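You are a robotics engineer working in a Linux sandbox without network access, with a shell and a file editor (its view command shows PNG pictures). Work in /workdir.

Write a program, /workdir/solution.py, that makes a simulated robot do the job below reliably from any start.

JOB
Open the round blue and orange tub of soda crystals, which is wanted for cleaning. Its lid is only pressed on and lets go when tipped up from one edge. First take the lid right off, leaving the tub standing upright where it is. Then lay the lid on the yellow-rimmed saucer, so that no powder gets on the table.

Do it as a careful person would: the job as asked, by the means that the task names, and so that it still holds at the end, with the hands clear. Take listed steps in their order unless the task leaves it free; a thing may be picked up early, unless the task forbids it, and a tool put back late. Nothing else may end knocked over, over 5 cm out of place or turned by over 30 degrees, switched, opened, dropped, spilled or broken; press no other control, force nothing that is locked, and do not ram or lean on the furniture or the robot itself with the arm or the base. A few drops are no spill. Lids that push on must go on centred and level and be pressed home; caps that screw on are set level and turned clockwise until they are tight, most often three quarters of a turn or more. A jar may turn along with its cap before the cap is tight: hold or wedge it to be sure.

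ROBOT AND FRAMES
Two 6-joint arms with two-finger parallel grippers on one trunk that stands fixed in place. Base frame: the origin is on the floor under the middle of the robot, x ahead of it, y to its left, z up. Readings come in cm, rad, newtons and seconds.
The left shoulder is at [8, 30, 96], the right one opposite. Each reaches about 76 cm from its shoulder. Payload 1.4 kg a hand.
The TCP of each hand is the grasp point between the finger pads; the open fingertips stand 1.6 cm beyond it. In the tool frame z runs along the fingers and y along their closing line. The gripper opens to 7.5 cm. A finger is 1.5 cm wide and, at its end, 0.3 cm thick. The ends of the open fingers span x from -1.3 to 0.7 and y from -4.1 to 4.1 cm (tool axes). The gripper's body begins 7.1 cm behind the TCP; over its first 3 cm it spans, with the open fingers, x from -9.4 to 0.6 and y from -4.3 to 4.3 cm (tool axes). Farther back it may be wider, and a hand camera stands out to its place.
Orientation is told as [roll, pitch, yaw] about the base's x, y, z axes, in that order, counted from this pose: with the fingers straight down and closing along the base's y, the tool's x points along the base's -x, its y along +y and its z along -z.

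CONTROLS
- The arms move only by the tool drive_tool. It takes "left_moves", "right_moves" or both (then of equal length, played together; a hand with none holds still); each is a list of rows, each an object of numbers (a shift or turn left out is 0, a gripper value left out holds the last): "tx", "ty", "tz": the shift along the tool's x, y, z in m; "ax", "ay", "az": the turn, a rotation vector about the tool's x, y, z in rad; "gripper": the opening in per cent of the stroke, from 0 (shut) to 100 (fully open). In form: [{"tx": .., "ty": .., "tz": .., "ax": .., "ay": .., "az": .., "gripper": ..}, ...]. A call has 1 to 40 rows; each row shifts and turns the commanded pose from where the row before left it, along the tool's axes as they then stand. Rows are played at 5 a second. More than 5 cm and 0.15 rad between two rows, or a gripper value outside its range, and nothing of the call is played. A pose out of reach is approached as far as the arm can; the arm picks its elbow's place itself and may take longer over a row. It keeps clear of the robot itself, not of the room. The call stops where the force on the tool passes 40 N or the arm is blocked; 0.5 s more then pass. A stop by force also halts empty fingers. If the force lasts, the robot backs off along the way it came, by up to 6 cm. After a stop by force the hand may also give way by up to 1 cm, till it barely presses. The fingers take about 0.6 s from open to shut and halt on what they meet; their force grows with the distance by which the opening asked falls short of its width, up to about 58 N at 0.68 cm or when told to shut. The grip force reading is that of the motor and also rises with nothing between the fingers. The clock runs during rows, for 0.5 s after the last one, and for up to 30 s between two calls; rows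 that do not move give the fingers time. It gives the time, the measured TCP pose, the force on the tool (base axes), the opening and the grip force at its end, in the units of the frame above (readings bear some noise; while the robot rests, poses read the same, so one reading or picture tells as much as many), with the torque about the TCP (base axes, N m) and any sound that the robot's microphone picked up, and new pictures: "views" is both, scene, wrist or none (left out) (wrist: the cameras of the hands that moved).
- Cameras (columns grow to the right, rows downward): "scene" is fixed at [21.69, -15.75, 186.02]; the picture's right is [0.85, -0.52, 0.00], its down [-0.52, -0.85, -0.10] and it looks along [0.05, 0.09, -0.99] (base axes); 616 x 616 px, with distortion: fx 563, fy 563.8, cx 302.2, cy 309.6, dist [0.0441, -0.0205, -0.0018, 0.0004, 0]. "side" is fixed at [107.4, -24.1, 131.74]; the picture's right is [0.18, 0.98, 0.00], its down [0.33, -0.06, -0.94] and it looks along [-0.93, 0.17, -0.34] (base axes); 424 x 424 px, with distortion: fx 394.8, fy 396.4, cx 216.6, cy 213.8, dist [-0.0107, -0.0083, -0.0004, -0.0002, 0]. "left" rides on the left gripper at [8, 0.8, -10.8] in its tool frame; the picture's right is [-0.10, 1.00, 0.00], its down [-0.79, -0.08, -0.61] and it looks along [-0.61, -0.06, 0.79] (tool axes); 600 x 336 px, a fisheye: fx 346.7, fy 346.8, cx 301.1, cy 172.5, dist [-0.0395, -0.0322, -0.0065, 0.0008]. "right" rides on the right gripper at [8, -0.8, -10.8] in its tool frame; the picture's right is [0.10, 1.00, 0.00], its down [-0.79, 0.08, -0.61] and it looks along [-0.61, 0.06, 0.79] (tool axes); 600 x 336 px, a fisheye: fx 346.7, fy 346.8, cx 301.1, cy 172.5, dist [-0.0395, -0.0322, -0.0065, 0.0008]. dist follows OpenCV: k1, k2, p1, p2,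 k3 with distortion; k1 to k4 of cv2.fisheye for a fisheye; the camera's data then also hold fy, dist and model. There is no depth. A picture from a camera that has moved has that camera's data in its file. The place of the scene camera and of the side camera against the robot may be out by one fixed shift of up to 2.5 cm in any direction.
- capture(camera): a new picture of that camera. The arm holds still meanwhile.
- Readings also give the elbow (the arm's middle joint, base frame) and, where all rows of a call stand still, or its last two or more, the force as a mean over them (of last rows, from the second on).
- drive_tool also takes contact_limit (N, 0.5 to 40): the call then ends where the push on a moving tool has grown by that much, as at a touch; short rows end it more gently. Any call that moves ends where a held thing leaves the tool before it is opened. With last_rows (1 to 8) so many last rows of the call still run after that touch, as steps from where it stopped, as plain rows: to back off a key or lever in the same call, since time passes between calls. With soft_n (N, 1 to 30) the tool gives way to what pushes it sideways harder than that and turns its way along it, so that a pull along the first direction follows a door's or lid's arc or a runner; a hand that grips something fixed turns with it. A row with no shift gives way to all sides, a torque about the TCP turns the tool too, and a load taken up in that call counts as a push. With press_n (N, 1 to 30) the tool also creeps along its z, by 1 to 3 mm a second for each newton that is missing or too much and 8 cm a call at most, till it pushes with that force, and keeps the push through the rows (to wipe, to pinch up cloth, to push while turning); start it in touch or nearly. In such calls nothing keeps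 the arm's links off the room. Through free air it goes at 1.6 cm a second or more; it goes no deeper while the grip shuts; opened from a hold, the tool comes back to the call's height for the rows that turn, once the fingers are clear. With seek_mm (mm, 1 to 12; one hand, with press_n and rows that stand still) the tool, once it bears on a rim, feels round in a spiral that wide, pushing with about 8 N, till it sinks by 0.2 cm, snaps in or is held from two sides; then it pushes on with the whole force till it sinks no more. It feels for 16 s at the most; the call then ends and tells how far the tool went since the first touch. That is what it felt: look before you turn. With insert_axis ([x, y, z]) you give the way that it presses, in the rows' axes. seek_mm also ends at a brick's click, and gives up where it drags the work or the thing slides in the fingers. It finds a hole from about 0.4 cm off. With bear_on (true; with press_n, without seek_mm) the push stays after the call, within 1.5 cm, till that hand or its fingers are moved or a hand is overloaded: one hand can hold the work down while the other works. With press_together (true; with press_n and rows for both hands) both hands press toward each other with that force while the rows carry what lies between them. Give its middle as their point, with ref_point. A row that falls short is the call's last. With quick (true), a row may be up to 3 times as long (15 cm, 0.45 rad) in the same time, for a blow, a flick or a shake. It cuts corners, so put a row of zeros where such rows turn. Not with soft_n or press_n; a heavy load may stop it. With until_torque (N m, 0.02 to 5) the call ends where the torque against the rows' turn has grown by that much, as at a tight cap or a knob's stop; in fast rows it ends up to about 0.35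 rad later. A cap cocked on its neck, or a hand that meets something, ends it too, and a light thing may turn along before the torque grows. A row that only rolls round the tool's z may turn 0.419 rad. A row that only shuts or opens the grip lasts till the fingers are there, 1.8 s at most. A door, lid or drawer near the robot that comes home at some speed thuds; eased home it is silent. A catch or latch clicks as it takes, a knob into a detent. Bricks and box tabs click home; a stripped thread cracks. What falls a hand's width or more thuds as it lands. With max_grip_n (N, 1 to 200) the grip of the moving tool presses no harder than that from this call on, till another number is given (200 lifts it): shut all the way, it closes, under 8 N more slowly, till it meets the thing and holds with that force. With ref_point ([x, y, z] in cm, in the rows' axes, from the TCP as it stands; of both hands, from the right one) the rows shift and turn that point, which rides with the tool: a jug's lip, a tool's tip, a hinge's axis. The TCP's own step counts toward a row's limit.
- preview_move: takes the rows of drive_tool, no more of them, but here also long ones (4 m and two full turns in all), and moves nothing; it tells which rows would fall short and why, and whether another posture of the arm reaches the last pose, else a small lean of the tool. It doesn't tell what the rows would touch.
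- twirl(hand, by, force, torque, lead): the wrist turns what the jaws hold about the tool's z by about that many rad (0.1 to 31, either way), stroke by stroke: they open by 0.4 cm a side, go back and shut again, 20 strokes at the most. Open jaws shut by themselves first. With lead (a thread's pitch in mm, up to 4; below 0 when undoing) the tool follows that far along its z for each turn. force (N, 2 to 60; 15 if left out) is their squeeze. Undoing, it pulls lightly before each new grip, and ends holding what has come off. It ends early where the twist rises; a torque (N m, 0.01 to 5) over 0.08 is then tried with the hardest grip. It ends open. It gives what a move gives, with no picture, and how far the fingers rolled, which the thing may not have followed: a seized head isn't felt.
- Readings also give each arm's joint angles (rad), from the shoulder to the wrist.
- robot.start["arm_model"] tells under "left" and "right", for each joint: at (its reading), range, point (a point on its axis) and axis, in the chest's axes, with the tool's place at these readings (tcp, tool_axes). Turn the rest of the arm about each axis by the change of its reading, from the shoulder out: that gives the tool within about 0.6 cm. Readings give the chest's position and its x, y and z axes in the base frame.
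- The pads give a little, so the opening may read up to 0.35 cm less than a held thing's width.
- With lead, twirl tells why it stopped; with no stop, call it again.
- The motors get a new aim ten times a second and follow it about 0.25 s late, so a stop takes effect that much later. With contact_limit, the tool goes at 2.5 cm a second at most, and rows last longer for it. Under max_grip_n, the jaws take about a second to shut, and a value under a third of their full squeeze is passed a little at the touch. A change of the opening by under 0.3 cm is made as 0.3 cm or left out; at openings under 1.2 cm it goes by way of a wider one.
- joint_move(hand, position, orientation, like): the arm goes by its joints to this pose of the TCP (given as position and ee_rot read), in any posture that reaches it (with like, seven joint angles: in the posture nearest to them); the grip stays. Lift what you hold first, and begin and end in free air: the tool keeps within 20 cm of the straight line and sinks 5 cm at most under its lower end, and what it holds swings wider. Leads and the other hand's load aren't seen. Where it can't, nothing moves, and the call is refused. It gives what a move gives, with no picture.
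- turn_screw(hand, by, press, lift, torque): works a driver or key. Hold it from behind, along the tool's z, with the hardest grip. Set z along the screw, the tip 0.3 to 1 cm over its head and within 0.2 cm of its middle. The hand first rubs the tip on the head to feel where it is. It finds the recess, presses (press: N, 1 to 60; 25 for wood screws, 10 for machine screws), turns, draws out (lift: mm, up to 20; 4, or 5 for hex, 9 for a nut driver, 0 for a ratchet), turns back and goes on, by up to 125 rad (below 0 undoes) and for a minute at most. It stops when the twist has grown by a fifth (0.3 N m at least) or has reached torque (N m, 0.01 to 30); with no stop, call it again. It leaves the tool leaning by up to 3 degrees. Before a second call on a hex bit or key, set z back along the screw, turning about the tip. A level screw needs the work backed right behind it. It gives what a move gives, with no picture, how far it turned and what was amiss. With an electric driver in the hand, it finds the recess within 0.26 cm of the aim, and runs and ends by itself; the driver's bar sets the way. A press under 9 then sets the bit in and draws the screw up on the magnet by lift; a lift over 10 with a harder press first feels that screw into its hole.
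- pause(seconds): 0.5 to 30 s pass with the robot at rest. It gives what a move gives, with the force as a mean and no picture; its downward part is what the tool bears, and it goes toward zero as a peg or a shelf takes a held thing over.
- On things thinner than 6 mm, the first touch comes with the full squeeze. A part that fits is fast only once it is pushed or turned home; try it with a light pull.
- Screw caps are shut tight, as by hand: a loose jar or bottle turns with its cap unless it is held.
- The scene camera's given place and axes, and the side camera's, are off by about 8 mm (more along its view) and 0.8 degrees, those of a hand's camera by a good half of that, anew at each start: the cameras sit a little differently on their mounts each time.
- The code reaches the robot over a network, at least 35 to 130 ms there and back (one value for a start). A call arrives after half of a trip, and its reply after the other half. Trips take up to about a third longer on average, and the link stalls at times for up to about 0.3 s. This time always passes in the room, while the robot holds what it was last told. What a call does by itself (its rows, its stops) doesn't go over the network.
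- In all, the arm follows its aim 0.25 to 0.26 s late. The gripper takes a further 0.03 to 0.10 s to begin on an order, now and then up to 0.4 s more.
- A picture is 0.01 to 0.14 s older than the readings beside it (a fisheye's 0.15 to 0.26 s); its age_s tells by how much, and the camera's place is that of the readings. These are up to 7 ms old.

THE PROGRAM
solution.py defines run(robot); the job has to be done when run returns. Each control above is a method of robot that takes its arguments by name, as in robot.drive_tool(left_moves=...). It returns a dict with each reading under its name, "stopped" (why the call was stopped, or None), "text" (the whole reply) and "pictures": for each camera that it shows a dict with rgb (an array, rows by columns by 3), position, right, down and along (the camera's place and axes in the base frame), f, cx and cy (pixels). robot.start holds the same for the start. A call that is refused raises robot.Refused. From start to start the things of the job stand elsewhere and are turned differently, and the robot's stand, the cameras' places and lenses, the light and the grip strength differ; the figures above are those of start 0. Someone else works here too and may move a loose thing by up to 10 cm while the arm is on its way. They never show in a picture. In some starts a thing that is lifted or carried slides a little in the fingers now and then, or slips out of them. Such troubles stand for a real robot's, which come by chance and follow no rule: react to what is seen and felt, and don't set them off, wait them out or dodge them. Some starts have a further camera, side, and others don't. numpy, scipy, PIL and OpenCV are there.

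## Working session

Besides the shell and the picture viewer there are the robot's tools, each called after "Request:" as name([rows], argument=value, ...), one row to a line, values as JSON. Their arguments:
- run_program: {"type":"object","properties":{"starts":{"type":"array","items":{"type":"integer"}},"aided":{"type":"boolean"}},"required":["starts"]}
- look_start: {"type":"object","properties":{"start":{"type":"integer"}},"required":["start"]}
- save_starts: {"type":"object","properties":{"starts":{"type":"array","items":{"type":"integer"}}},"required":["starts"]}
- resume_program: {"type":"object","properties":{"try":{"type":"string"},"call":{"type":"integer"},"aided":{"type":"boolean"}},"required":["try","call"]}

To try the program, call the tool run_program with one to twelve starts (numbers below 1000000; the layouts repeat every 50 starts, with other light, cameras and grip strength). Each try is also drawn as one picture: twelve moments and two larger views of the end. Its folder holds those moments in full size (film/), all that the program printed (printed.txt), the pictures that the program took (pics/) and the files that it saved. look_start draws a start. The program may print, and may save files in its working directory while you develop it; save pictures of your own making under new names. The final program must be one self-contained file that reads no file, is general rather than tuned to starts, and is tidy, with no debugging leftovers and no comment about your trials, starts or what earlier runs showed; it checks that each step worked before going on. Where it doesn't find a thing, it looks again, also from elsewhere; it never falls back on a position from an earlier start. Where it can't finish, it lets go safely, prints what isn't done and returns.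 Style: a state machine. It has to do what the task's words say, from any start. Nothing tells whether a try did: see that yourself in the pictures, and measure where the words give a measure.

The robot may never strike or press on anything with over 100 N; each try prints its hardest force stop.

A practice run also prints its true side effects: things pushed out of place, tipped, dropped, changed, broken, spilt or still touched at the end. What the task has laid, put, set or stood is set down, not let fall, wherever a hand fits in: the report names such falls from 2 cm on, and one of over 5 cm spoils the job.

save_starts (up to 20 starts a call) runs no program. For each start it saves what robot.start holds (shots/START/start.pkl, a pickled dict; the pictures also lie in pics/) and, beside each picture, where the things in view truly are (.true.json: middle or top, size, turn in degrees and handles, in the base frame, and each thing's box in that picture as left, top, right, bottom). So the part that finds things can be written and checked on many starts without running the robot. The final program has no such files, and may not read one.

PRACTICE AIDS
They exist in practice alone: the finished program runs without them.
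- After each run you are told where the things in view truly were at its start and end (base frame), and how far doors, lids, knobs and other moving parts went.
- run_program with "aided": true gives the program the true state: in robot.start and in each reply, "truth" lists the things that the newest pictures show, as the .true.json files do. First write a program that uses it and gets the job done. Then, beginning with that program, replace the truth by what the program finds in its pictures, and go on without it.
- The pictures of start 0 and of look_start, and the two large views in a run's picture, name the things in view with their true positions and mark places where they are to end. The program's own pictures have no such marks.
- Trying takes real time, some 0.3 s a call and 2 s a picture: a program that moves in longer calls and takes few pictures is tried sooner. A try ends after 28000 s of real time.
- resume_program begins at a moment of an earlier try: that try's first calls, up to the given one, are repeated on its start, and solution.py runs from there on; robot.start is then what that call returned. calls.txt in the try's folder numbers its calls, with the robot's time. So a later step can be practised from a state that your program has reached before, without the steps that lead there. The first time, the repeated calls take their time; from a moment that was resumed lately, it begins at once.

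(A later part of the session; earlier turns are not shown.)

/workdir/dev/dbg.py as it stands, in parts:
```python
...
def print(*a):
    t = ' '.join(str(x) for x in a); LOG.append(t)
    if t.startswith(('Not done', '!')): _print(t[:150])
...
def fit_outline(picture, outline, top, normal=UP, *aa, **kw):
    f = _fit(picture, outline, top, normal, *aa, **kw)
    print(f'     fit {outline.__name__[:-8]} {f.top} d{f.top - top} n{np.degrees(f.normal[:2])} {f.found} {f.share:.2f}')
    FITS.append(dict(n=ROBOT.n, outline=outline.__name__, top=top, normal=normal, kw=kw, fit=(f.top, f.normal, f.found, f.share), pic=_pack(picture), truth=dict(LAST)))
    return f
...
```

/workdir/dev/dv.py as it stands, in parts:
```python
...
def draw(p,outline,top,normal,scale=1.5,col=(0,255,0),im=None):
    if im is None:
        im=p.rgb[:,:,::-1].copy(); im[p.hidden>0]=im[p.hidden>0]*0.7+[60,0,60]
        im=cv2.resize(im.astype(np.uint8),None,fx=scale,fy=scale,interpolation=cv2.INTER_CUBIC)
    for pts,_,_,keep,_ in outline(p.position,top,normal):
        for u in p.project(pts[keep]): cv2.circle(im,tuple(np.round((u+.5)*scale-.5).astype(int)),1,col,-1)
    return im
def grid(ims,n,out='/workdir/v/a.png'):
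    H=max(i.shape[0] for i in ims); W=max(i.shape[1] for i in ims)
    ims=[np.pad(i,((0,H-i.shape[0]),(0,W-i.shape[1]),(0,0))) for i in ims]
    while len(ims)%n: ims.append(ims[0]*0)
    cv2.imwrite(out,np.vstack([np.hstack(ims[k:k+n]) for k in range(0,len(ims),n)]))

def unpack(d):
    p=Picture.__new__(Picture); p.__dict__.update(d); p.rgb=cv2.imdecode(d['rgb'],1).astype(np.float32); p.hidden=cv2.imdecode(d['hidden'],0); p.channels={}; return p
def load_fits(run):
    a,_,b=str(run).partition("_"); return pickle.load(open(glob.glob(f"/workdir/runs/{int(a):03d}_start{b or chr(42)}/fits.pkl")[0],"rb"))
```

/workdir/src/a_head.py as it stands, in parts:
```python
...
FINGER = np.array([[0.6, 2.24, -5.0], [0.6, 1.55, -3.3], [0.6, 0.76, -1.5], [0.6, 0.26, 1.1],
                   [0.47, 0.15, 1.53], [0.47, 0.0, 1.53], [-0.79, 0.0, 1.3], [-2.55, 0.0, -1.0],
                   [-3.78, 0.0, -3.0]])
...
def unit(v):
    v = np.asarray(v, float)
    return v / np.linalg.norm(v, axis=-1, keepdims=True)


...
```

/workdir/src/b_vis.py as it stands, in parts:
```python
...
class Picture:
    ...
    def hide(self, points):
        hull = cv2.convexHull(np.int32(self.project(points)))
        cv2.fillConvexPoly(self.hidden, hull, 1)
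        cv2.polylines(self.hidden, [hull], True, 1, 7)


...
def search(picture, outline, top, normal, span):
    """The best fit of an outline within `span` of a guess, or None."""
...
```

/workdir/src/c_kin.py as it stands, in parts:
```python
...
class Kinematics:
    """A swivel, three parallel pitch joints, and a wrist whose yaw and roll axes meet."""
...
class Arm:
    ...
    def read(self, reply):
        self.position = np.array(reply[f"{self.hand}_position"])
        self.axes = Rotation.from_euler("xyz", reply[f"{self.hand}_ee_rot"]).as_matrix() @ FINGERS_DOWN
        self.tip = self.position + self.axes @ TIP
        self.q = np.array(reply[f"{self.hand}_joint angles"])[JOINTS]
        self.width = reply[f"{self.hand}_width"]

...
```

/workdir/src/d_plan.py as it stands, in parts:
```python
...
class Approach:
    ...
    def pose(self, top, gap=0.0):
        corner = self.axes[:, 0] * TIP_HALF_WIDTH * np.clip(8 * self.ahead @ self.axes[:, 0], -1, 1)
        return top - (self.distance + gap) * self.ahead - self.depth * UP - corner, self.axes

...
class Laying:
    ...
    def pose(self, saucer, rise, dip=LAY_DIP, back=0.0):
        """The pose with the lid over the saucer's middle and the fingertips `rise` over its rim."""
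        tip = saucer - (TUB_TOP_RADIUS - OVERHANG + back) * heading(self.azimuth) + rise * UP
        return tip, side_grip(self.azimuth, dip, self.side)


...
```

```bash
cd /workdir && cat src/e_job.py; cat dev/dbg.py; cat dev/x7.py; cat pl.sh; cat show.py
```

```text
# ---------------------------------------------------------------- the job

class Job:
    """The state machine: each state is a method that returns the next one, or None at the end."""

    def __init__(self, robot):
        self.robot = robot
        self.arms = Arms(robot)
        self.layout = None
        self.ways = ()  # the approaches in use
        self.failed = []  # approaches that came to nothing
        self.attempts = list(ATTEMPTS)  # those still to be made
        self.unloaded = {}  # the aims at which the hands only just touch the tub
        self.saucer = None  # its place in the readings of the arm that holds the lid
        self.laying = None
        self.seat = None  # where the fingertips first took the lid
        self.lid_loose = False
        self.setbacks = 0

    # ------------------------------------------------------------ helpers

    def top(self, arm):
        return self.layout.tub + arm.offset

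    def travel(self, goals, widths=None, pace=3.5):
        """Move over the things to these joint angles; an arm without a goal goes home."""
        paths = {}
        for arm in self.arms.both:
            floor = self.top(arm)[2] + 3.5 if self.layout else arm.kin.lowest(arm.home)
            if arm in goals or np.abs(arm.aim - arm.home).max() > 0.05:
                paths[arm] = arm.overhead(goals.get(arm, arm.home), floor)
        if paths:
            self.arms.drive(paths, widths, pace=pace)

    def park(self, swing=0.0):
        goals = {arm: arm.home + [swing * np.sign(arm.kin.point[0, 1]), 0, 0, 0, 0, 0]
                 for arm in self.arms.both}
        self.travel(goals)
        for arm in goals:
            self.arms.reset(arm)

    def views(self):
        """Pictures of the table from the fixed cameras, and again with the arms swung aside."""
        fixed = [camera for camera in ("scene", "side") if camera in self.robot.start["pictures"]]
        for swing in (0.0, 0.3):
            self.park(swing)
            for camera in fixed:
                yield Picture(self.robot.capture(camera=camera)["pictures"][camera])

    def locate(self, arm, outline, guess, span):
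        """Where a level thing is in the arm's readings, or None; also learns how these lean."""
        fit = search(arm.picture(), outline, arm.apparent(guess), arm.lean @ UP, span)
        if fit is None:
            return None
        arm.lean = turn(np.cross(UP, fit.normal))
        return arm.actual(fit.top)

    def find_tub(self, arm, span):
        """Correct the tub's place by the hand's camera; gives the size of the correction."""
        before, top = self.top(arm), self.locate(arm, tub_outline, self.top(arm), span)
        if top is None:
            raise Setback("the tub is not where it was")
        arm.offset = top - self.layout.tub
        return np.linalg.norm(top - before)

    def sight(self, plan):
        """Plan the approaches, look at the tub from their lookouts, and plan anew from what is seen."""
        for look in range(3):
            self.ways = plan(self.arms.both, self.layout, self.failed)
            self.travel({way.arm: way.arm.angles(*way.lookout(self.top(way.arm))) for way in self.ways},
                        {way.arm: way.width if look else STROKE for way in self.ways})
            if max([self.find_tub(way.arm, 8.0) for way in self.ways]) < 2.0 and look:
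                return

    def move_to(self, gap, **options):
        """Take the fingertips straight to this distance from the tub's wall."""
        self.arms.drive({way.arm: way.arm.straight(*way.pose(self.top(way.arm), gap))
                         for way in self.ways}, **options)

    def touch(self, gap):
        """Line the fingertips up by sight, then bring them slowly to the wall."""
        for way in self.ways:
            for _ in range(3):
                change = self.find_tub(way.arm, 2.5)
                self.arms.settle({way.arm: way.pose(self.top(way.arm), 1.8)}, 0.4)
                if change < 0.5:
                    break
        self.arms.settle({way.arm: way.pose(self.top(way.arm), 0.9) for way in self.ways}, pace=1.0)
        self.move_to(gap, pace=0.4)

    def lid_gap(self, arm, top, normal):
        """How far the lid's near edge stands above its seat on the tub; nan if that is unclear."""
        picture = arm.picture()
        body = fit_outline(picture, body_outline, top, normal, (14, 8, 4, 3), 0.5, 0.04)
        return lid_rise(picture, body) if body.share > 0.5 else np.nan

    # ------------------------------------------------------------ states

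    def survey(self):
        """Find the tub and the saucer."""
        for picture in self.views():
            discs = find_discs(picture, 95.0)[:2]
            if len(discs) < 2:
                continue
            lid, saucer = sorted(discs, key=lambda disc: -disc.band)
            tub = lid.at_height(self.layout.tub[2]) if self.layout else lid.placed(LID_RADIUS)
            self.layout = Layout(tub, saucer.at_height(tub[2] - TUB_HEIGHT + SAUCER_HEIGHT))
            for arm in self.arms.both:
                arm.offset[:2] = 0
            return self.sight_lid if self.lid_loose else self.sight_tub
        raise Setback("the tub and the saucer are not both in view")

    def sight_tub(self):
        self.sight(plan_clamp)
        self.move_to(STANDOFF, widths={way.arm: way.width for way in self.ways}, pace=1.5)
        return self.clamp

    def clamp(self):
        """Squeeze the tub's wall between the two hands."""
        self.touch(-0.1)
        self.unloaded = {way.arm: way.arm.aim for way in self.ways}
        touches, squeeze = [way.arm.tip for way in self.ways], self.attempts[0].squeeze
        for force in np.linspace(0, squeeze, int(squeeze / 3) + 2)[1:]:
            aims = {way.arm: self.unloaded[way.arm] + force * way.give(way.arm.q) for way in self.ways}
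            if max(arm.kin.strain(arm.q, aim) for arm, aim in aims.items()) > 1:
                break
            self.arms.drive({arm: [aim] for arm, aim in aims.items()}, rest=0)
            if any(np.linalg.norm(way.arm.tip - tip) > 2.2 for way, tip in zip(self.ways, touches)):
                self.arms.drive({arm: [aim] for arm, aim in self.unloaded.items()}, rest=0)
                raise Setback("the tub slides between the hands")
        return self.pry

    def pry(self):
        """Open the jaws under the lid's skirt so that its edge comes up, and ease it down again."""
        arm, attempt = self.ways[0].arm, self.attempts.pop(0)
        clamped = arm.aim
        self.arms.drive({arm: [arm.shifted(0.25 * UP) + arm.kin.give(arm.q, attempt.lift * UP)]},
                        {arm: PRY_WIDTH + 0.5}, rest=0)
        tub = fit_outline(arm.picture(), tub_outline, arm.apparent(self.top(arm)), arm.lean @ UP)
        for stroke in (attempt.stroke, attempt.stroke + 0.5):
            self.arms.grip(arm, PRY_WIDTH + 0.5 + stroke, rest=0)
            self.lid_loose = self.lid_gap(arm, tub.top, tub.normal) > 0.14
            if self.lid_loose:
                break
        self.arms.drive({arm: [clamped]}, {arm: PRY_WIDTH}, rest=0)
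        return self.unclamp

    def unclamp(self):
        self.arms.drive({arm: [aim] for arm, aim in self.unloaded.items()}, pace=1.0, rest=0)
        self.move_to(STANDOFF + 0.5, pace=1.0)
        if self.lid_loose:
            return self.survey
        if self.attempts:
            return self.clamp
        self.attempts = list(ATTEMPTS[1:])
        raise Setback("the lid does not let go")

    def sight_lid(self):
        self.sight(plan_pinch)
        self.move_to(STANDOFF, widths={way.arm: way.width for way in self.ways}, pace=1.5)
        return self.pinch

    def take_rim(self, arm):
        self.arms.grip(arm, 0.0, max_grip_n=GRIP, rest=2)
        if not 0.5 < arm.width < 1.4:
            self.arms.grip(arm, PINCH_WIDTH)
            raise Setback("the fingers missed the lid's rim")

    def pinch(self):
        """Take the loose lid by the little that it stands out."""
        self.touch(-0.3)
        self.move_to(-0.4, pace=0.4)
        self.take_rim(self.ways[0].arm)
        return self.draw

    def draw(self):
        """Raise the lid, seeing to it that the tub stays behind, and draw it over the tub's rim."""
        way = self.ways[0]
        arm, self.seat = way.arm, way.arm.tip
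        tub = fit_outline(arm.picture(), tub_outline, arm.apparent(self.top(arm)), arm.lean @ UP)
        for rise in (1.4, 1.8, 2.2):
            self.arms.drive({arm: arm.straight(self.seat + rise * UP, way.axes)}, pace=0.5)
            if arm.tip[2] > self.seat[2] + 1.1 and self.lid_gap(arm, tub.top, tub.normal) > 0.5:
                back = self.seat - OVERHANG * way.ahead
                self.arms.drive({arm: arm.straight(back + rise * UP, way.axes)}, pace=0.7)
                self.arms.settle({arm: (back + 0.4 * UP, way.axes)}, 0.3, pace=0.5)
                self.arms.grip(arm, PINCH_WIDTH)
                return self.regrip
        self.arms.drive({arm: arm.straight(self.seat, way.axes)}, pace=0.5)
        self.arms.grip(arm, PINCH_WIDTH)
        self.lid_loose = False
        raise Setback("the lid does not come off")

    def regrip(self):
        """Take the lid again, now with the fingers well over and under it."""
        way = self.ways[0]
        arm = way.arm
        for back in (OVERHANG - 0.3, 0.2):
            self.arms.settle({arm: (self.seat - back * way.ahead - 0.2 * UP, way.axes)}, 0.3, pace=0.7)
        self.take_rim(arm)
        arm.holds_lid = True
        self.arms.drive({arm: arm.straight(arm.tip + 4 * UP, way.axes)}, pace=0.8)
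        return self.carry

    def carry(self):
        """Bring the lid over the saucer and line it up by sight."""
        arm = self.ways[0].arm
        _, self.laying = plan_lay(arm, self.layout, np.sign(arm.axes[2, 1]))
        saucer = self.layout.saucer + arm.offset
        goal = arm.angles(*self.laying.pose(saucer, 14.0, 0.0))
        self.arms.drive({arm: arm.overhead(goal, self.top(arm)[2] - 1)}, pace=2.0)
        self.arms.drive({arm: arm.straight(*self.laying.pose(saucer, 13.0))}, pace=2.0)
        for rise, span in ((7.0, 8.0), (4.0, 2.5)):
            saucer = self.locate(arm, saucer_outline, saucer, span)
            if saucer is None:
                raise Setback("the saucer is not where it was")
            self.arms.settle({arm: self.laying.pose(saucer, rise)}, 0.4, pace=1.5)
        self.saucer = saucer
        return self.lay

    def lay(self):
        """Set the lid's far edge down, open, and let its near edge slide off the lower finger."""
        arm, pose = self.ways[0].arm, self.laying.pose
        self.arms.drive({arm: arm.straight(*pose(self.saucer, 2.3))}, pace=0.5)
        self.arms.grip(arm, 1.7)
        arm.holds_lid = False
        self.arms.drive({arm: arm.straight(*pose(self.saucer, 1.0, LEAVE_DIP))}, pace=0.5)
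        self.arms.drive({arm: arm.straight(*pose(self.saucer, 1.5, LEAVE_DIP, 3.0))}, pace=0.5)
        return self.check

    def check(self):
        arm = self.ways[0].arm
        self.arms.drive({arm: arm.straight(*self.laying.pose(self.saucer, 11.0, LEAVE_DIP, 5.0))},
                        {arm: STROKE})
        self.locate(arm, lid_outline, self.saucer + 0.6 * UP, 4.0)
        for picture in self.views():
            find_discs(picture, 95.0)
            break
        return None

    def recover(self):
        """Get the hands clear of the things and begin again with a fresh look."""
        self.setbacks += 1
        self.failed += self.ways
        self.arms.drive({arm: arm.straight(arm.tip - 3 * unit(level(arm.axes[:, 2])), arm.lean.T @ arm.axes)
                         for arm in (way.arm for way in self.ways)}, pace=1.0)
        self.ways = ()
        return self.survey if self.setbacks < 4 else None


def run(robot):
    job = Job(robot)
    state = job.survey
    while state is not None:
        print(state.__name__)
        try:
            state = state()
        except Setback as setback:
            print("Not done:", setback)
            state = job.recover if state != job.recover and job.ways else None


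# ------------------------------------------------ dev logging
import pickle, time
np.set_printoptions(precision=2, suppress=True, linewidth=200)
LAST = {}
_print = print; LOG = []
def print(*a):
    t = ' '.join(str(x) for x in a); LOG.append(t)
    if t.startswith(('Not done', '!')): _print(t[:150])
def _truth(r):
    t = r.get('truth')
    if not t: return ''
    if isinstance(t, dict): t = t.get('things', t)
    LAST.update({x['name']: x for x in t}); T = {x['name']: x for x in t}
    return ' '.join(f"{k[:4]}{T[k]['centre']}t{T[k]['tilt']}y{T[k]['yaw']:.0f}" for k in ('soda crystals tub', 'lid', 'saucer') if k in T).replace(', ', ',')
class Spy:
    def __init__(s, robot): s.r = robot; s.start = robot.start; s.Refused = robot.Refused; s.n = 0
    def __getattr__(s, k): return getattr(s.r, k)
    def capture(s, **kw):
        r = s.r.capture(**kw); s.n += 1; print(f'  #{s.n} cap', kw['camera'], _truth(r)); return r
    def joint_move(s, **kw):
        s.n += 1; return s.r.joint_move(**kw)
    def drive_tool(s, **kw):
        r = s.r.drive_tool(**kw); s.n += 1; s.last = r; s.kw = kw
        snd = [l for l in r['text'].split('\n') if 'sound' in l.lower() or 'short' in l.lower()]
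        if r['stopped'] or snd: print(f'  #{s.n} STOP', r['stopped'], snd)
        return r
JL = []
_drive = Arms.drive
def drive(s, paths, widths=None, **kw):
    before = {a: (a.aim.copy(), a.q.copy()) for a in paths}
    try: _drive(s, paths, widths, **kw)
    finally:
        for a in paths: JL.append(dict(n=s.robot.n, hand=a.hand, aim0=before[a][0], q0=before[a][1], aim=a.aim.copy(), q=a.q.copy(), path=np.array(paths[a]), F=s.robot.last[a.hand + '_wrist_force']))
        r = s.robot.last; o = f"  #{s.robot.n} t{r['time_s']:.0f}"
        for a in paths:
            p, R = a.kin.pose(a.aim)
            o += f" | {a.hand[0]} {a.tip} e{a.position - p} w{a.width:.2f} F{np.round(r[a.hand + '_wrist_force']).astype(int)} m{a.kin.margin(a.q):.2f}"
        print(o, _truth(r))
Arms.drive = drive
def _pack(p):
    if not hasattr(p, 'pk'): p.pk = {**{k: v for k, v in p.__dict__.items() if k not in ('rgb', 'hidden', 'channels')}, 'rgb': cv2.imencode('.png', p.rgb.astype(np.uint8))[1], 'hidden': cv2.imencode('.png', p.hidden)[1]}
    return p.pk
_fit = fit_outline
FITS = []
def fit_outline(picture, outline, top, normal=UP, *aa, **kw):
    f = _fit(picture, outline, top, normal, *aa, **kw)
    print(f'     fit {outline.__name__[:-8]} {f.top} d{f.top - top} n{np.degrees(f.normal[:2])} {f.found} {f.share:.2f}')
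    FITS.append(dict(n=ROBOT.n, outline=outline.__name__, top=top, normal=normal, kw=kw, fit=(f.top, f.normal, f.found, f.share), pic=_pack(picture), truth=dict(LAST)))
    return f
def _wrap(cls, name):
    g = getattr(cls, name)
    def h(*a, **k):
        v = g(*a, **k); print('     ' + name, v); return v
    setattr(cls, name, h)
_wrap(Job, 'locate'); _wrap(Job, 'lid_gap')
def push_of(arm):
    G = np.column_stack([arm.kin.give(arm.q, e) for e in np.eye(3)]); w = 1 / FRICTION_LAG
    return np.linalg.lstsq(G * w[:, None], (arm.aim - arm.q) * w, rcond=None)[0]
_clamp = Job.clamp
def clamp(s):
    s.sq = s.attempts[0].squeeze; v = _clamp(s); print('   SQUEEZE', s.sq, [(push_of(w.arm).round(0), round(float(w.arm.kin.strain(w.arm.q, w.arm.aim)), 2)) for w in s.ways]); return v
Job.clamp = clamp
_pry = Job.pry
SUM = []
def pry(s):
    v = _pry(s); print('   POPPED', s.lid_loose, s.sq); SUM.append(f"Q{np.linalg.norm(push_of(s.ways[0].arm)[:2]):.0f}{'+' if s.lid_loose else '-'}"); return v
Job.pry = pry
_pc = plan_clamp
def _desc(a): return f"{a.arm.hand} in {np.degrees(azimuth_of(a.ahead)):.0f} hd {np.degrees(azimuth_of(a.axes[:,2])):.0f} dip {-np.degrees(np.arcsin(a.axes[2,2])):.0f} s{a.axes[2,1]:.2f} off{a.arm.offset}"
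def plan_clamp(arms, layout, *a):
    r = _pc(arms, layout, *a); print('   PLAN', layout.tub, layout.saucer, _desc(r[0]), '|', _desc(r[1]), [round(w.hardship(layout), 1) for w in r]); return r
_pp = plan_pinch
def plan_pinch(arms, layout, *a):
    r = _pp(arms, layout, *a); print('   PLAN', layout.tub, layout.saucer, _desc(r[0])); return r
_fd = find_discs
def find_discs(p, *a):
    r = _fd(p, *a); print('     discs', [(d.centre[:2].round(1), round(float(d.radius), 2), round(float(d.score), 2), round(float(d.band))) for d in r]); return r
_run = run
def run(robot):
    global ROBOT
    ROBOT = Spy(robot); print(_truth(robot.start))
    try: _run(ROBOT)
    except Exception:
        import traceback; print('! ' + traceback.format_exc()[-140:]); LOG.append(traceback.format_exc())
    finally: print('!', *SUM); open('log.txt', 'w').write('\n'.join(LOG) + '\n'); pickle.dump(FITS, open('fits.pkl', 'wb')); pickle.dump(JL, open('joints.pkl', 'wb'))
def carry(s):
    arm = s.ways[0].arm; p0 = arm.tip; R = s.ways[0].axes; o = []
    def rel():
        L = LAST['lid']; v = (np.array(L['centre']) - arm.tip) @ R
        return f"{s.robot.last['time_s']:.1f}:{v.round(1)}t{L['tilt']}y{L['yaw']:.0f}w{arm.width:.2f}".replace('  ', ' ')
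    arm.picture(); print('REL', rel())
    for k in range(24):
        goal = p0 + UP * (0 if k < 6 else (k % 2) * 2.5) 
        s.arms.drive({arm: arm.straight(goal, R) if k >= 6 else []}, pace=2, rest=1); print('REL', rel())
    s.locate(arm, lid_outline, arm.tip + 3 * R[:, 2] + 0.4 * UP, 2.0)
    return None
Job.carry = carry
Job.recover = lambda s: None
#!/bin/sh
# pl.sh RUN_START [pattern] [width]: compact log, e.g. pl.sh 17_4
d=/workdir/runs/$(printf %03d ${1%_*})_start${1#*_}; f=$d/log.txt; [ -f $f ] || f=$d/printed.txt
if [ -n "$S" ]; then e='s/ soda\[[^]]*\]t[0-9]*y[-0-9]*//'; else e='s/ sauc\[[^]]*\]t[0-9]*y[-0-9]*//'; fi
sed -e "$e" -e 's/\(\.[0-9][0-9]\)[0-9]*/\1/g' -e 's/  */ /g' -e 's/\[ /[/g' -e 's/ \]/]/g' $f | grep -E "${2:-.}" | cut -c1-${3:-200}
exec(open('/workdir/dev/dv.py').read())
# show.py RUN [call numbers]: overlays of the fits
F=load_fits(sys.argv[1]); want=[int(a) for a in sys.argv[2:]]; ims={}
sc=1.0 if len({f['n'] for f in F if not want or f['n'] in want})>4 else 1.5
for f in F:
    if want and f['n'] not in want: continue
    p=unpack(f['pic']); o=globals()[f['outline']]; first=f['n'] not in ims
    ims[f['n']]=im=draw(p,o,*f['fit'][:2],scale=sc,col=(0,255,0) if first else (255,0,255),im=ims.get(f['n']))
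    cv2.putText(im,f"#{f['n']} {f['fit'][2]} {f['fit'][3]:.2f}",(5,15 if first else 32),0,0.5,(0,255,255),1)
grid(list(ims.values()),3 if sc==1 else 2)
```

```bash
cd /workdir && for s in 8 11 1; do echo "== $s"; ./pl.sh 36_$s 'REL|^[a-z_]+$|fit lid|STOP|Not done' 120; done
```

```text
== 8
survey
sight_tub
clamp
pry
unclamp
survey
sight_lid
pinch
draw
regrip
carry
REL 85.0:[0.4 0.2 2.4]t5y-54w0.76
REL 86.0:[0.4 0.2 2.4]t5y-54w0.76
REL 87.0:[0.4 0.2 2.4]t5y-54w0.76
REL 87.9:[0.4 0.2 2.4]t5y-54w0.76
REL 88.9:[0.4 0.2 2.4]t5y-54w0.76
REL 89.8:[0.4 0.2 2.5]t5y-54w0.76
REL 90.8:[0.4 0.3 2.5]t5y-54w0.76
REL 91.8:[0.4 0.2 2.5]t5y-54w0.76
REL 93.0:[0.3 0.2 2.4]t5y-54w0.76
REL 94.1:[0.4 0.2 2.5]t6y-54w0.76
REL 95.3:[0.4 0.3 2.5]t5y-54w0.76
REL 96.5:[0.5 0.2 2.5]t5y-54w0.76
REL 97.6:[0.4 0.3 2.4]t6y-54w0.76
REL 98.8:[0.5 0.2 2.5]t6y-54w0.76
REL 99.9:[0.4 0.4 2.4]t6y-54w0.76
REL 101.1:[0.4 0.3 2.5]t6y-54w0.76
REL 102.2:[0.4 0.3 2.5]t6y-54w0.76
REL 103.4:[0.5 0.3 2.5]t6y-54w0.76
REL 104.5:[0.4 0.3 2.4]t6y-53w0.76
REL 105.7:[0.4 0.3 2.4]t6y-54w0.76
REL 106.9:[0.4 0.3 2.4]t6y-53w0.76
REL 108.0:[0.4 0.3 2.5]t6y-54w0.76
REL 109.2:[0.5 0.3 2.6]t6y-54w0.76
REL 110.3:[0.4 0.2 2.4]t6y-54w0.76
REL 111.5:[0.5 0.3 2.5]t6y-54w0.76
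 fit lid [51.23 -17.76 106.31] d[0. 0. 0.] n[0.55 0.82] 0 0.00
 fit lid [50.34 -16.32 104.75] d[0. 0. 0.] n[0.55 0.82] 0 0.00
 fit lid [51.74 -18.78 104.71] d[0.77 -0.15 0.39] n[0.55 0.82] 0 0.00
 fit lid [53.33 -17.77 104.63] d[0.06 0.22 0.42] n[0.55 0.82] 0 0.00
== 11
survey
sight_tub
clamp
pry
unclamp
survey
sight_lid
pinch
draw
regrip
carry
REL 92.7:[2. -0.6 2.3]t5y3w0.76
REL 93.7:[2. -0.6 2.3]t5y3w0.76
REL 94.8:[2. -0.6 2.3]t5y3w0.76
REL 95.7:[2. -0.6 2.3]t5y3w0.76
REL 96.7:[2. -0.5 2.3]t5y3w0.76
REL 97.7:[2. -0.5 2.3]t5y3w0.76
REL 98.7:[2. -0.5 2.3]t5y3w0.76
REL 99.7:[2. -0.7 2.4]t5y3w0.76
REL 100.9:[1.9 -0.5 2.3]t5y3w0.76
REL 102.3:[2. -0.6 2.3]t5y3w0.76
REL 103.7:[2. -0.5 2.3]t5y3w0.76
REL 105.1:[2. -0.7 2.3]t5y3w0.76
REL 106.5:[2. -0.4 2.3]t6y3w0.76
REL 108.0:[1.9 -0.6 2.2]t5y3w0.76
REL 109.3:[2. -0.6 2.3]t6y3w0.76
REL 110.7:[2. -0.6 2.3]t5y3w0.76
REL 112.1:[2. -0.5 2.3]t6y3w0.76
REL 113.5:[2.1 -0.6 2.3]t5y3w0.76
REL 114.9:[2. -0.5 2.4]t6y3w0.76
REL 116.3:[1.9 -0.6 2.2]t5y3w0.76
REL 117.7:[2. -0.5 2.4]t6y3w0.76
REL 119.1:[1.9 -0.6 2.3]t5y3w0.76
REL 120.5:[2.1 -0.5 2.4]t6y3w0.76
REL 121.9:[2. -0.6 2.3]t5y3w0.76
REL 123.3:[1.9 -0.5 2.4]t6y3w0.76
 fit lid [66.34 -1.32 104.36] d[0. 0. 0.] n[2.61 -0.17] 0 0.00
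 fit lid [64.99 -2.25 102.35] d[0. 0. 0.] n[2.61 -0.17] 0 0.00
 fit lid [67.75 -0.95 102.77] d[0. 0. 0.] n[2.61 -0.17] 0 0.00
 fit lid [66.48 1.24 102.76] d[0. 0. 0.] n[2.61 -0.17] 0 0.00
== 1
survey
sight_tub
clamp
pry
unclamp
survey
sight_lid
pinch
draw
regrip
carry
REL 86.7:[-0. 1.1 2.6]t5y81w0.79
REL 87.7:[-0. 1.1 2.6]t5y81w0.79
REL 88.7:[-0. 1.1 2.6]t5y81w0.79
REL 89.7:[-0. 1.1 2.6]t5y80w0.79
REL 90.7:[-0. 1.1 2.6]t5y80w0.79
REL 91.7:[-0. 1.2 2.6]t5y80w0.79
REL 92.7:[-0. 1.2 2.6]t5y80w0.79
REL 93.7:[-0. 1. 2.6]t5y81w0.79
REL 94.8:[0.1 1.1 2.6]t5y81w0.79
REL 96.2:[0.1 1. 2.6]t5y81w0.79
REL 97.4:[-0. 1.1 2.5]t5y81w0.79
REL 98.6:[0.1 1. 2.7]t5y81w0.79
REL 99.8:[-0.1 1.1 2.5]t6y81w0.79
REL 101.2:[0.1 1. 2.6]t5y81w0.79
REL 102.5:[0. 1.2 2.5]t5y81w0.79
REL 103.7:[-0. 1. 2.5]t5y81w0.79
REL 105.1:[0. 1.2 2.6]t5y81w0.79
REL 106.5:[0. 1. 2.6]t5y81w0.79
REL 107.8:[-0.1 1.2 2.6]t5y81w0.79
REL 109.2:[0.1 1.1 2.6]t5y81w0.79
REL 110.6:[-0. 1.2 2.5]t5y81w0.79
REL 112.0:[0.1 1. 2.6]t5y81w0.79
REL 113.3:[0. 1.2 2.6]t6y81w0.79
REL 114.5:[-0. 1. 2.5]t5y81w0.79
REL 115.9:[0.1 1.2 2.6]t6y81w0.79
 fit lid [47.38 -16.82 106.53] d[0. 0. 0.] n[-6.6 0.86] 0 0.00
 fit lid [47.1 -18.15 104.47] d[0. 0. 0.] n[-6.6 0.86] 0 0.00
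 fit lid [45.41 -16.37 104.63] d[0. 0. 0.] n[-6.6 0.86] 0 0.00
 fit lid [50.01 -17.62 105.28] d[0. 0. 0.] n[-6.6 0.86] 0 0.00
```

```bash
cd /workdir && ls runs/036_start8/pics | tail -8; cat dev/dv.py; cat mont.py; ./pl.sh 36_11 . 210 | sed -n '/^pinch/,/^carry/p'
```

```text
060_right.json
060_right.png
062_right.json
062_right.png
072_right.json
072_right.png
102_right.json
102_right.png
import pickle,json,time,glob,sys,os
for f in ('a_head','b_vis','c_kin'): exec(open(f'/workdir/src/{f}.py').read())
np.set_printoptions(precision=2,suppress=True,linewidth=170)
def load_pic(path):
    d=json.load(open(path[:-4]+'.json')); d['rgb']=cv2.imread(path)[:,:,::-1]; return d
def draw(p,outline,top,normal,scale=1.5,col=(0,255,0),im=None):
    if im is None:
        im=p.rgb[:,:,::-1].copy(); im[p.hidden>0]=im[p.hidden>0]*0.7+[60,0,60]
        im=cv2.resize(im.astype(np.uint8),None,fx=scale,fy=scale,interpolation=cv2.INTER_CUBIC)
    for pts,_,_,keep,_ in outline(p.position,top,normal):
        for u in p.project(pts[keep]): cv2.circle(im,tuple(np.round((u+.5)*scale-.5).astype(int)),1,col,-1)
    return im
def grid(ims,n,out='/workdir/v/a.png'):
    H=max(i.shape[0] for i in ims); W=max(i.shape[1] for i in ims)
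    ims=[np.pad(i,((0,H-i.shape[0]),(0,W-i.shape[1]),(0,0))) for i in ims]
    while len(ims)%n: ims.append(ims[0]*0)
    cv2.imwrite(out,np.vstack([np.hstack(ims[k:k+n]) for k in range(0,len(ims),n)]))

def unpack(d):
    p=Picture.__new__(Picture); p.__dict__.update(d); p.rgb=cv2.imdecode(d['rgb'],1).astype(np.float32); p.hidden=cv2.imdecode(d['hidden'],0); p.channels={}; return p
def load_fits(run):
    a,_,b=str(run).partition("_"); return pickle.load(open(glob.glob(f"/workdir/runs/{int(a):03d}_start{b or chr(42)}/fits.pkl")[0],"rb"))
import sys,cv2,numpy as np
out=sys.argv[1]; nc=int(sys.argv[2]); W=int(sys.argv[3])
ims=[]
for f in sys.argv[4:]:
    crop=None
    if ':' in f: f,c=f.split(':'); crop=[int(x) for x in c.split(',')]
    im=cv2.imread(f)
    if crop: im=im[crop[1]:crop[3],crop[0]:crop[2]]
    im=cv2.resize(im,(W,int(W*im.shape[0]/im.shape[1])),interpolation=cv2.INTER_CUBIC if W>im.shape[1] else cv2.INTER_AREA)
    cv2.putText(im,f.split('/')[-1][:-4],(5,15),0,0.5,(0,255,0),1); ims.append(im)
rows=[]
for k in range(0,len(ims),nc):
    r=ims[k:k+nc]; H=max(i.shape[0] for i in r)
    r=np.hstack([np.pad(i,((0,H-i.shape[0]),(0,0),(0,0))) for i in r]); rows.append(np.pad(r,((0,0),(0,nc*W-r.shape[1]),(0,0))))
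cv2.imwrite(out,np.vstack(rows))
pinch
 #42 cap left soda[64.9,-3.3,94.0]t0y7 lid[65.0,-3.3,99.3]t0y4
 fit tub [66.7 -3.44 98.65] d[-0.22 -0.19 0.1] n[2.61 -0.17] 96 0.77
 fit tub [65.85 -3.72 98.72] d[-0.9 0.1 0.07] n[1.96 -0.04] 70 0.59
 fit tub [65.62 -3.57 98.73] d[0.79 -1.24 0.12] n[1.83 -0.05] 73 0.62
 fit tub [66.71 -3.45 98.65] d[-2.33 -0.11 -0.04] n[2.62 -0.19] 95 0.77
 locate [66.68 -3.44 98.81]
 #43 t70 | l [63.9 3.24 98.34] e[-0.19 0.11 0.4] w3.01 F[-7 0 1] m0.32 soda[64.9,-3.3,94.0]t0y7 lid[65.0,-3.3,99.3]t0y4
 #44 t71 | l [64.21 2.29 98.38] e[-0.12 0.08 0.46] w3.01 F[-7 1 1] m0.33 soda[64.9,-3.3,94.0]t0y7 lid[65.0,-3.3,99.3]t0y4
 #45 t72 | l [64.63 1.61 98.5] e[-0.09 0.51 0.6] w3.02 F[-8 4 1] m0.34 soda[65.0,-3.4,94.0]t0y7 lid[65.1,-3.4,99.3]t0y4
 #46 t73 | l [64.83 1.48 98.49] e[0.01 0.68 0.56] w3.01 F[-8 3 2] m0.34 soda[65.1,-3.5,94.0]t0y7 lid[65.1,-3.5,99.3]t0y4
 #47 t76 | l [64.82 1.44 98.37] e[-0. 0.64 0.44] w0.85 F[-2 2 1] m0.34 soda[65.1,-3.7,94.0]t0y7 lid[65.2,-3.6,99.4]t0y4
draw
 #48 cap left soda[65.1,-3.7,94.0]t0y7 lid[65.2,-3.6,99.4]t0y4
 fit tub [66.9 -3.78 98.76] d[0.2 -0.34 0.05] n[2.24 -0.05] 70 0.75
 #49 t78 | l [64.9 1.48 98.96] e[0.07 0.05 -1.73] w0.85 F[-1 0 -2] m0.34 soda[65.2,-3.7,94.0]t0y7 lid[65.2,-3.7,99.8]t1y4
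 #50 t79 | l [64.83 1.46 100.4] e[0.14 0.13 -0.97] w0.85 F[6 -2 -2] m0.34 soda[65.2,-3.7,94.0]t0y7 lid[65.3,-3.7,101.3]t0y4
 #51 cap left soda[65.2,-3.7,94.0]t0y7 lid[65.3,-3.7,101.3]t0y4
 fit body [67.14 -4.64 98.23] d[0.24 -0.86 -0.53] n[4.62 -2.07] 58 0.75
 lid_gap 2.23
 #52 t81 | l [63.72 4.04 100.09] e[0.11 -0.21 -1.] w0.85 F[7 -2 -1] m0.31 soda[65.2,-3.7,94.0]t0y7 lid[64.1,-1.4,101.0]t0y4
 #53 t83 | l [63.57 3.99 99.28] e[-0.05 -0.06 0.95] w0.85 F[0 0 2] m0.30 soda[65.2,-3.7,94.0]t0y7 lid[63.8,-1.4,100.3]t1y3
 #54 t84 | l [63.72 3.95 98.75] e[-0.25 -0.11 1.02] w0.85 F[-5 1 1] m0.30 soda[65.2,-3.7,94.0]t0y7 lid[63.9,-1.4,99.8]t1y3
 #55 t86 | l [63.75 3.97 98.53] e[-0.22 -0.1 0.81] w2.95 F[-4 1 1] m0.30 soda[65.2,-3.7,94.0]t0y7 lid[63.9,-1.3,99.6]t8y4
regrip
 #56 t87 | l [63.86 3.68 98.16] e[-0.12 0.15 0.6] w2.95 F[-4 1 1] m0.31 soda[65.2,-3.7,94.0]t0y7 lid[63.9,-1.3,99.6]t8y4
 #57 t88 | l [64.74 1.54 97.95] e[-0.15 0.12 0.44] w2.95 F[-10 2 1] m0.34 soda[65.2,-3.7,94.0]t0y7 lid[63.9,-1.3,99.6]t8y4
 #58 t90 | l [64.91 1.47 98.93] e[0.02 0.05 1.39] w0.81 F[-3 1 3] m0.34 soda[65.2,-3.7,94.0]t0y7 lid[63.9,-1.4,99.9]t1y3
 #59 t93 | l [64.93 1.51 102.26] e[0.14 0.07 -1.47] w0.76 F[-1 0 -4] m0.34 soda[65.2,-3.7,94.0]t0y7 lid[64.0,-1.4,102.8]t5y3
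carry
```

```bash
cd /workdir && python3 mont.py v/a.png 2 800 $(ls runs/036_start8/pics/*_right.png | tail -1) $(ls runs/036_start11/pics/*_left.png | tail -1) $(ls runs/036_start1/pics/*_{left,right}.png | sort | tail -1) $(ls runs/036_start11/pics/*_left.png | tail -3 | head -1)
```

```text
(no output)
```

View /workdir/v/a.png

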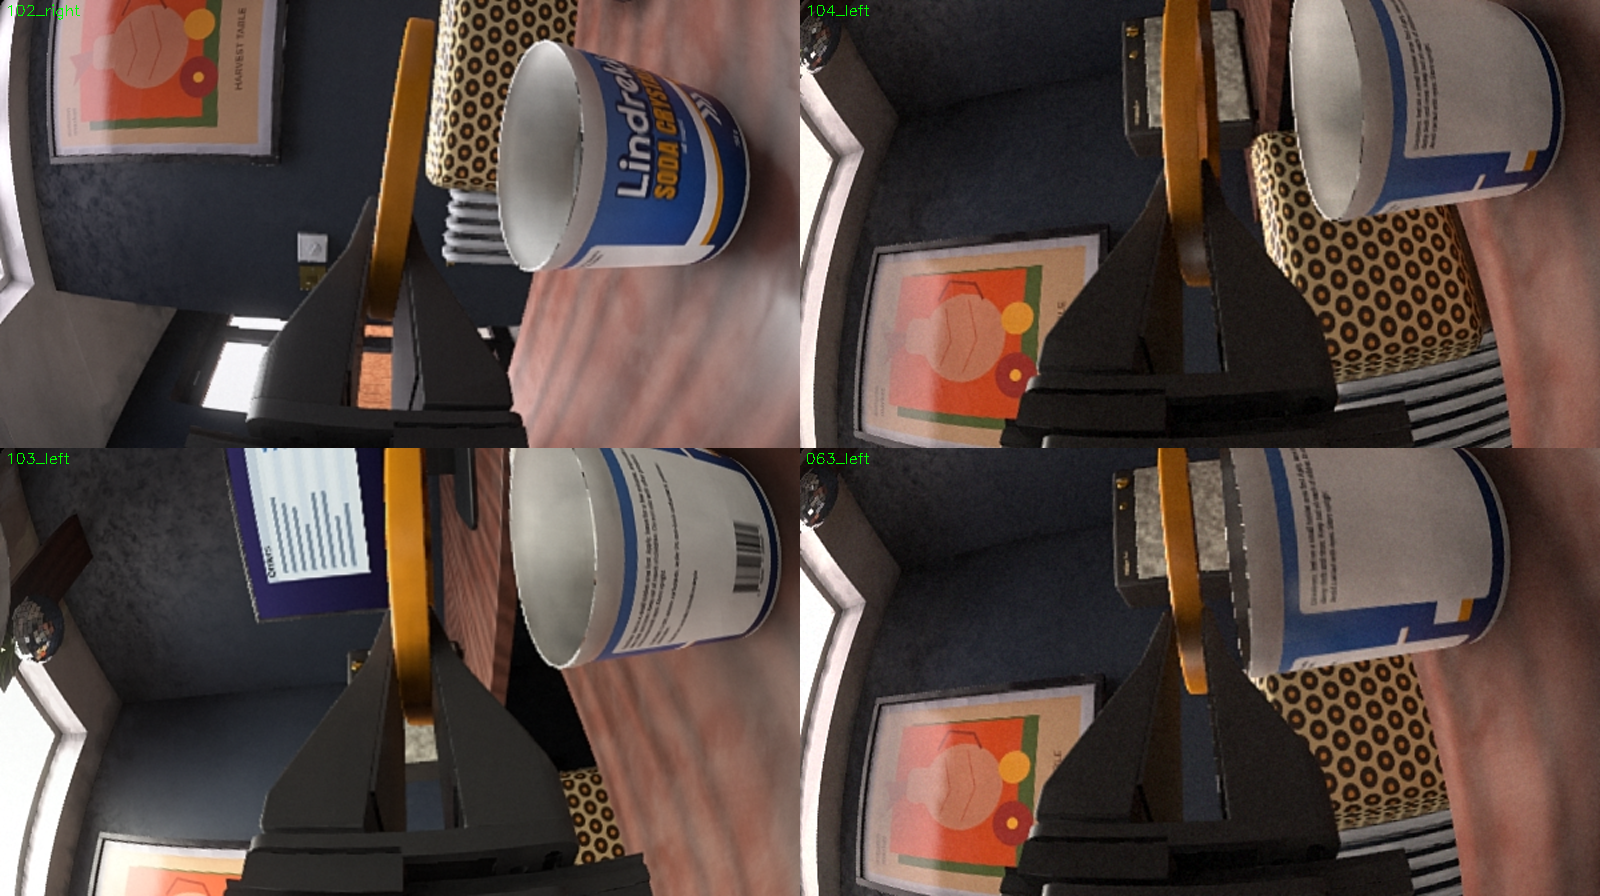

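```bash
cd /workdir && cat > dev/t30.py <<'E'
exec(open('/workdir/dev/dv.py').read())
ims=[]
for s in (8,11,1):
    F=load_fits(f'36_{s}'); J=pickle.load(open(f'runs/036_start{s}/joints.pkl','rb'))
    f=F[-4]; p=unpack(f['pic']); st=pickle.load(open(f'shots/{s}/start.pkl','rb'))
    hand=J[-1]['hand']; kin=Kinematics(st,hand); pos,ax=kin.pose(J[-1]['q'])
    p.hidden[:]=0; w=0.76
    finger = np.vstack([FINGER, [[0.8, 2.4, -7], [-9, 0, -7]]]) + [0, w / 2, 0]
    body = np.array([[x, y, z] for x in (1.5, -9) for y in (-6, 6) for z in (-6.6, -9)])
    for part in (finger, finger*[1,-1,1], body): p.hide(pos+part@ax.T)
    side=np.sign(ax[2,1]); up=ax[:,1]*side
    T=f['truth']; rel=np.array(T['lid']['centre'])-T['soda crystals tub']['centre']
    n0=unit(up+0.09*ax[:,2]); guess=pos+ax@[-0.15,0,4.2]+0.0*up
    im=None
    for d in ([0,0,0],[1,0,0],[-1,0,0],[0,0,1]):
        r=fit_outline(p,lid_outline,guess+ax@d,n0,(20,14,8,4,3),2.0,0.15)
        print(s,d,'lid in tool',(r.top-pos)@ax,'n',np.degrees(r.normal@ax)[[0,2]],r.found,round(r.share,2))
    im=draw(p,lid_outline,r.top,r.normal,1.3)
    b=search(p,body_outline,r.top-rel+[0,0,5.3],f['normal'],3.5)
    if b: 
        print('   body',b.found,round(b.share,2),'rel',(r.top-b.top)@ax,'true',(rel-[0,0,5.3])@ax); im=draw(p,body_outline,b.top,b.normal,1.3,(255,0,255),im)
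    ims.append(im)
grid(ims,2)
E
python3 dev/t30.py
```

```text
8 [0, 0, 0] lid in tool [0.29 0.03 3.58] n [0.23 4.1 ] 42 1.0
8 [1, 0, 0] lid in tool [0.3  0.03 3.57] n [0.23 4.11] 42 1.0
8 [-1, 0, 0] lid in tool [0.29 0.03 3.57] n [0.16 4.14] 42 1.0
8 [0, 0, 1] lid in tool [0.29 0.04 3.58] n [0.12 4.15] 41 0.98
   body 68 0.86 rel [ 0.58 -6.38 -4.26] true [ 0.61 -6.25 -3.35]
11 [0, 0, 0] lid in tool [-1.56 -0.46  0.57] n [-0.    5.14] 0 0.0
11 [1, 0, 0] lid in tool [0.58 0.04 4.14] n [1.7  4.19] 16 0.76
11 [-1, 0, 0] lid in tool [-0.51 -0.44  1.23] n [ 3.34 -1.97] 26 0.9
11 [0, 0, 1] lid in tool [0.89 0.91 3.18] n [-0.    5.14] 0 0.0
   body 77 0.9 rel [ 1.86 -6.   -6.67] true [ 0.27 -5.01 -2.73]
1 [0, 0, 0] lid in tool [ 0.85 -0.06  4.46] n [1.13 3.25] 22 1.0
1 [1, 0, 0] lid in tool [ 0.83 -0.03  4.48] n [1.06 3.54] 21 1.0
1 [-1, 0, 0] lid in tool [ 0.87 -0.11  4.44] n [1.5  2.83] 22 1.0
1 [0, 0, 1] lid in tool [ 0.84 -0.09  4.46] n [1.29 2.99] 22 1.0
   body 54 0.96 rel [ 0.7  -5.71 -2.94] true [-0.18 -5.57 -2.47]
```

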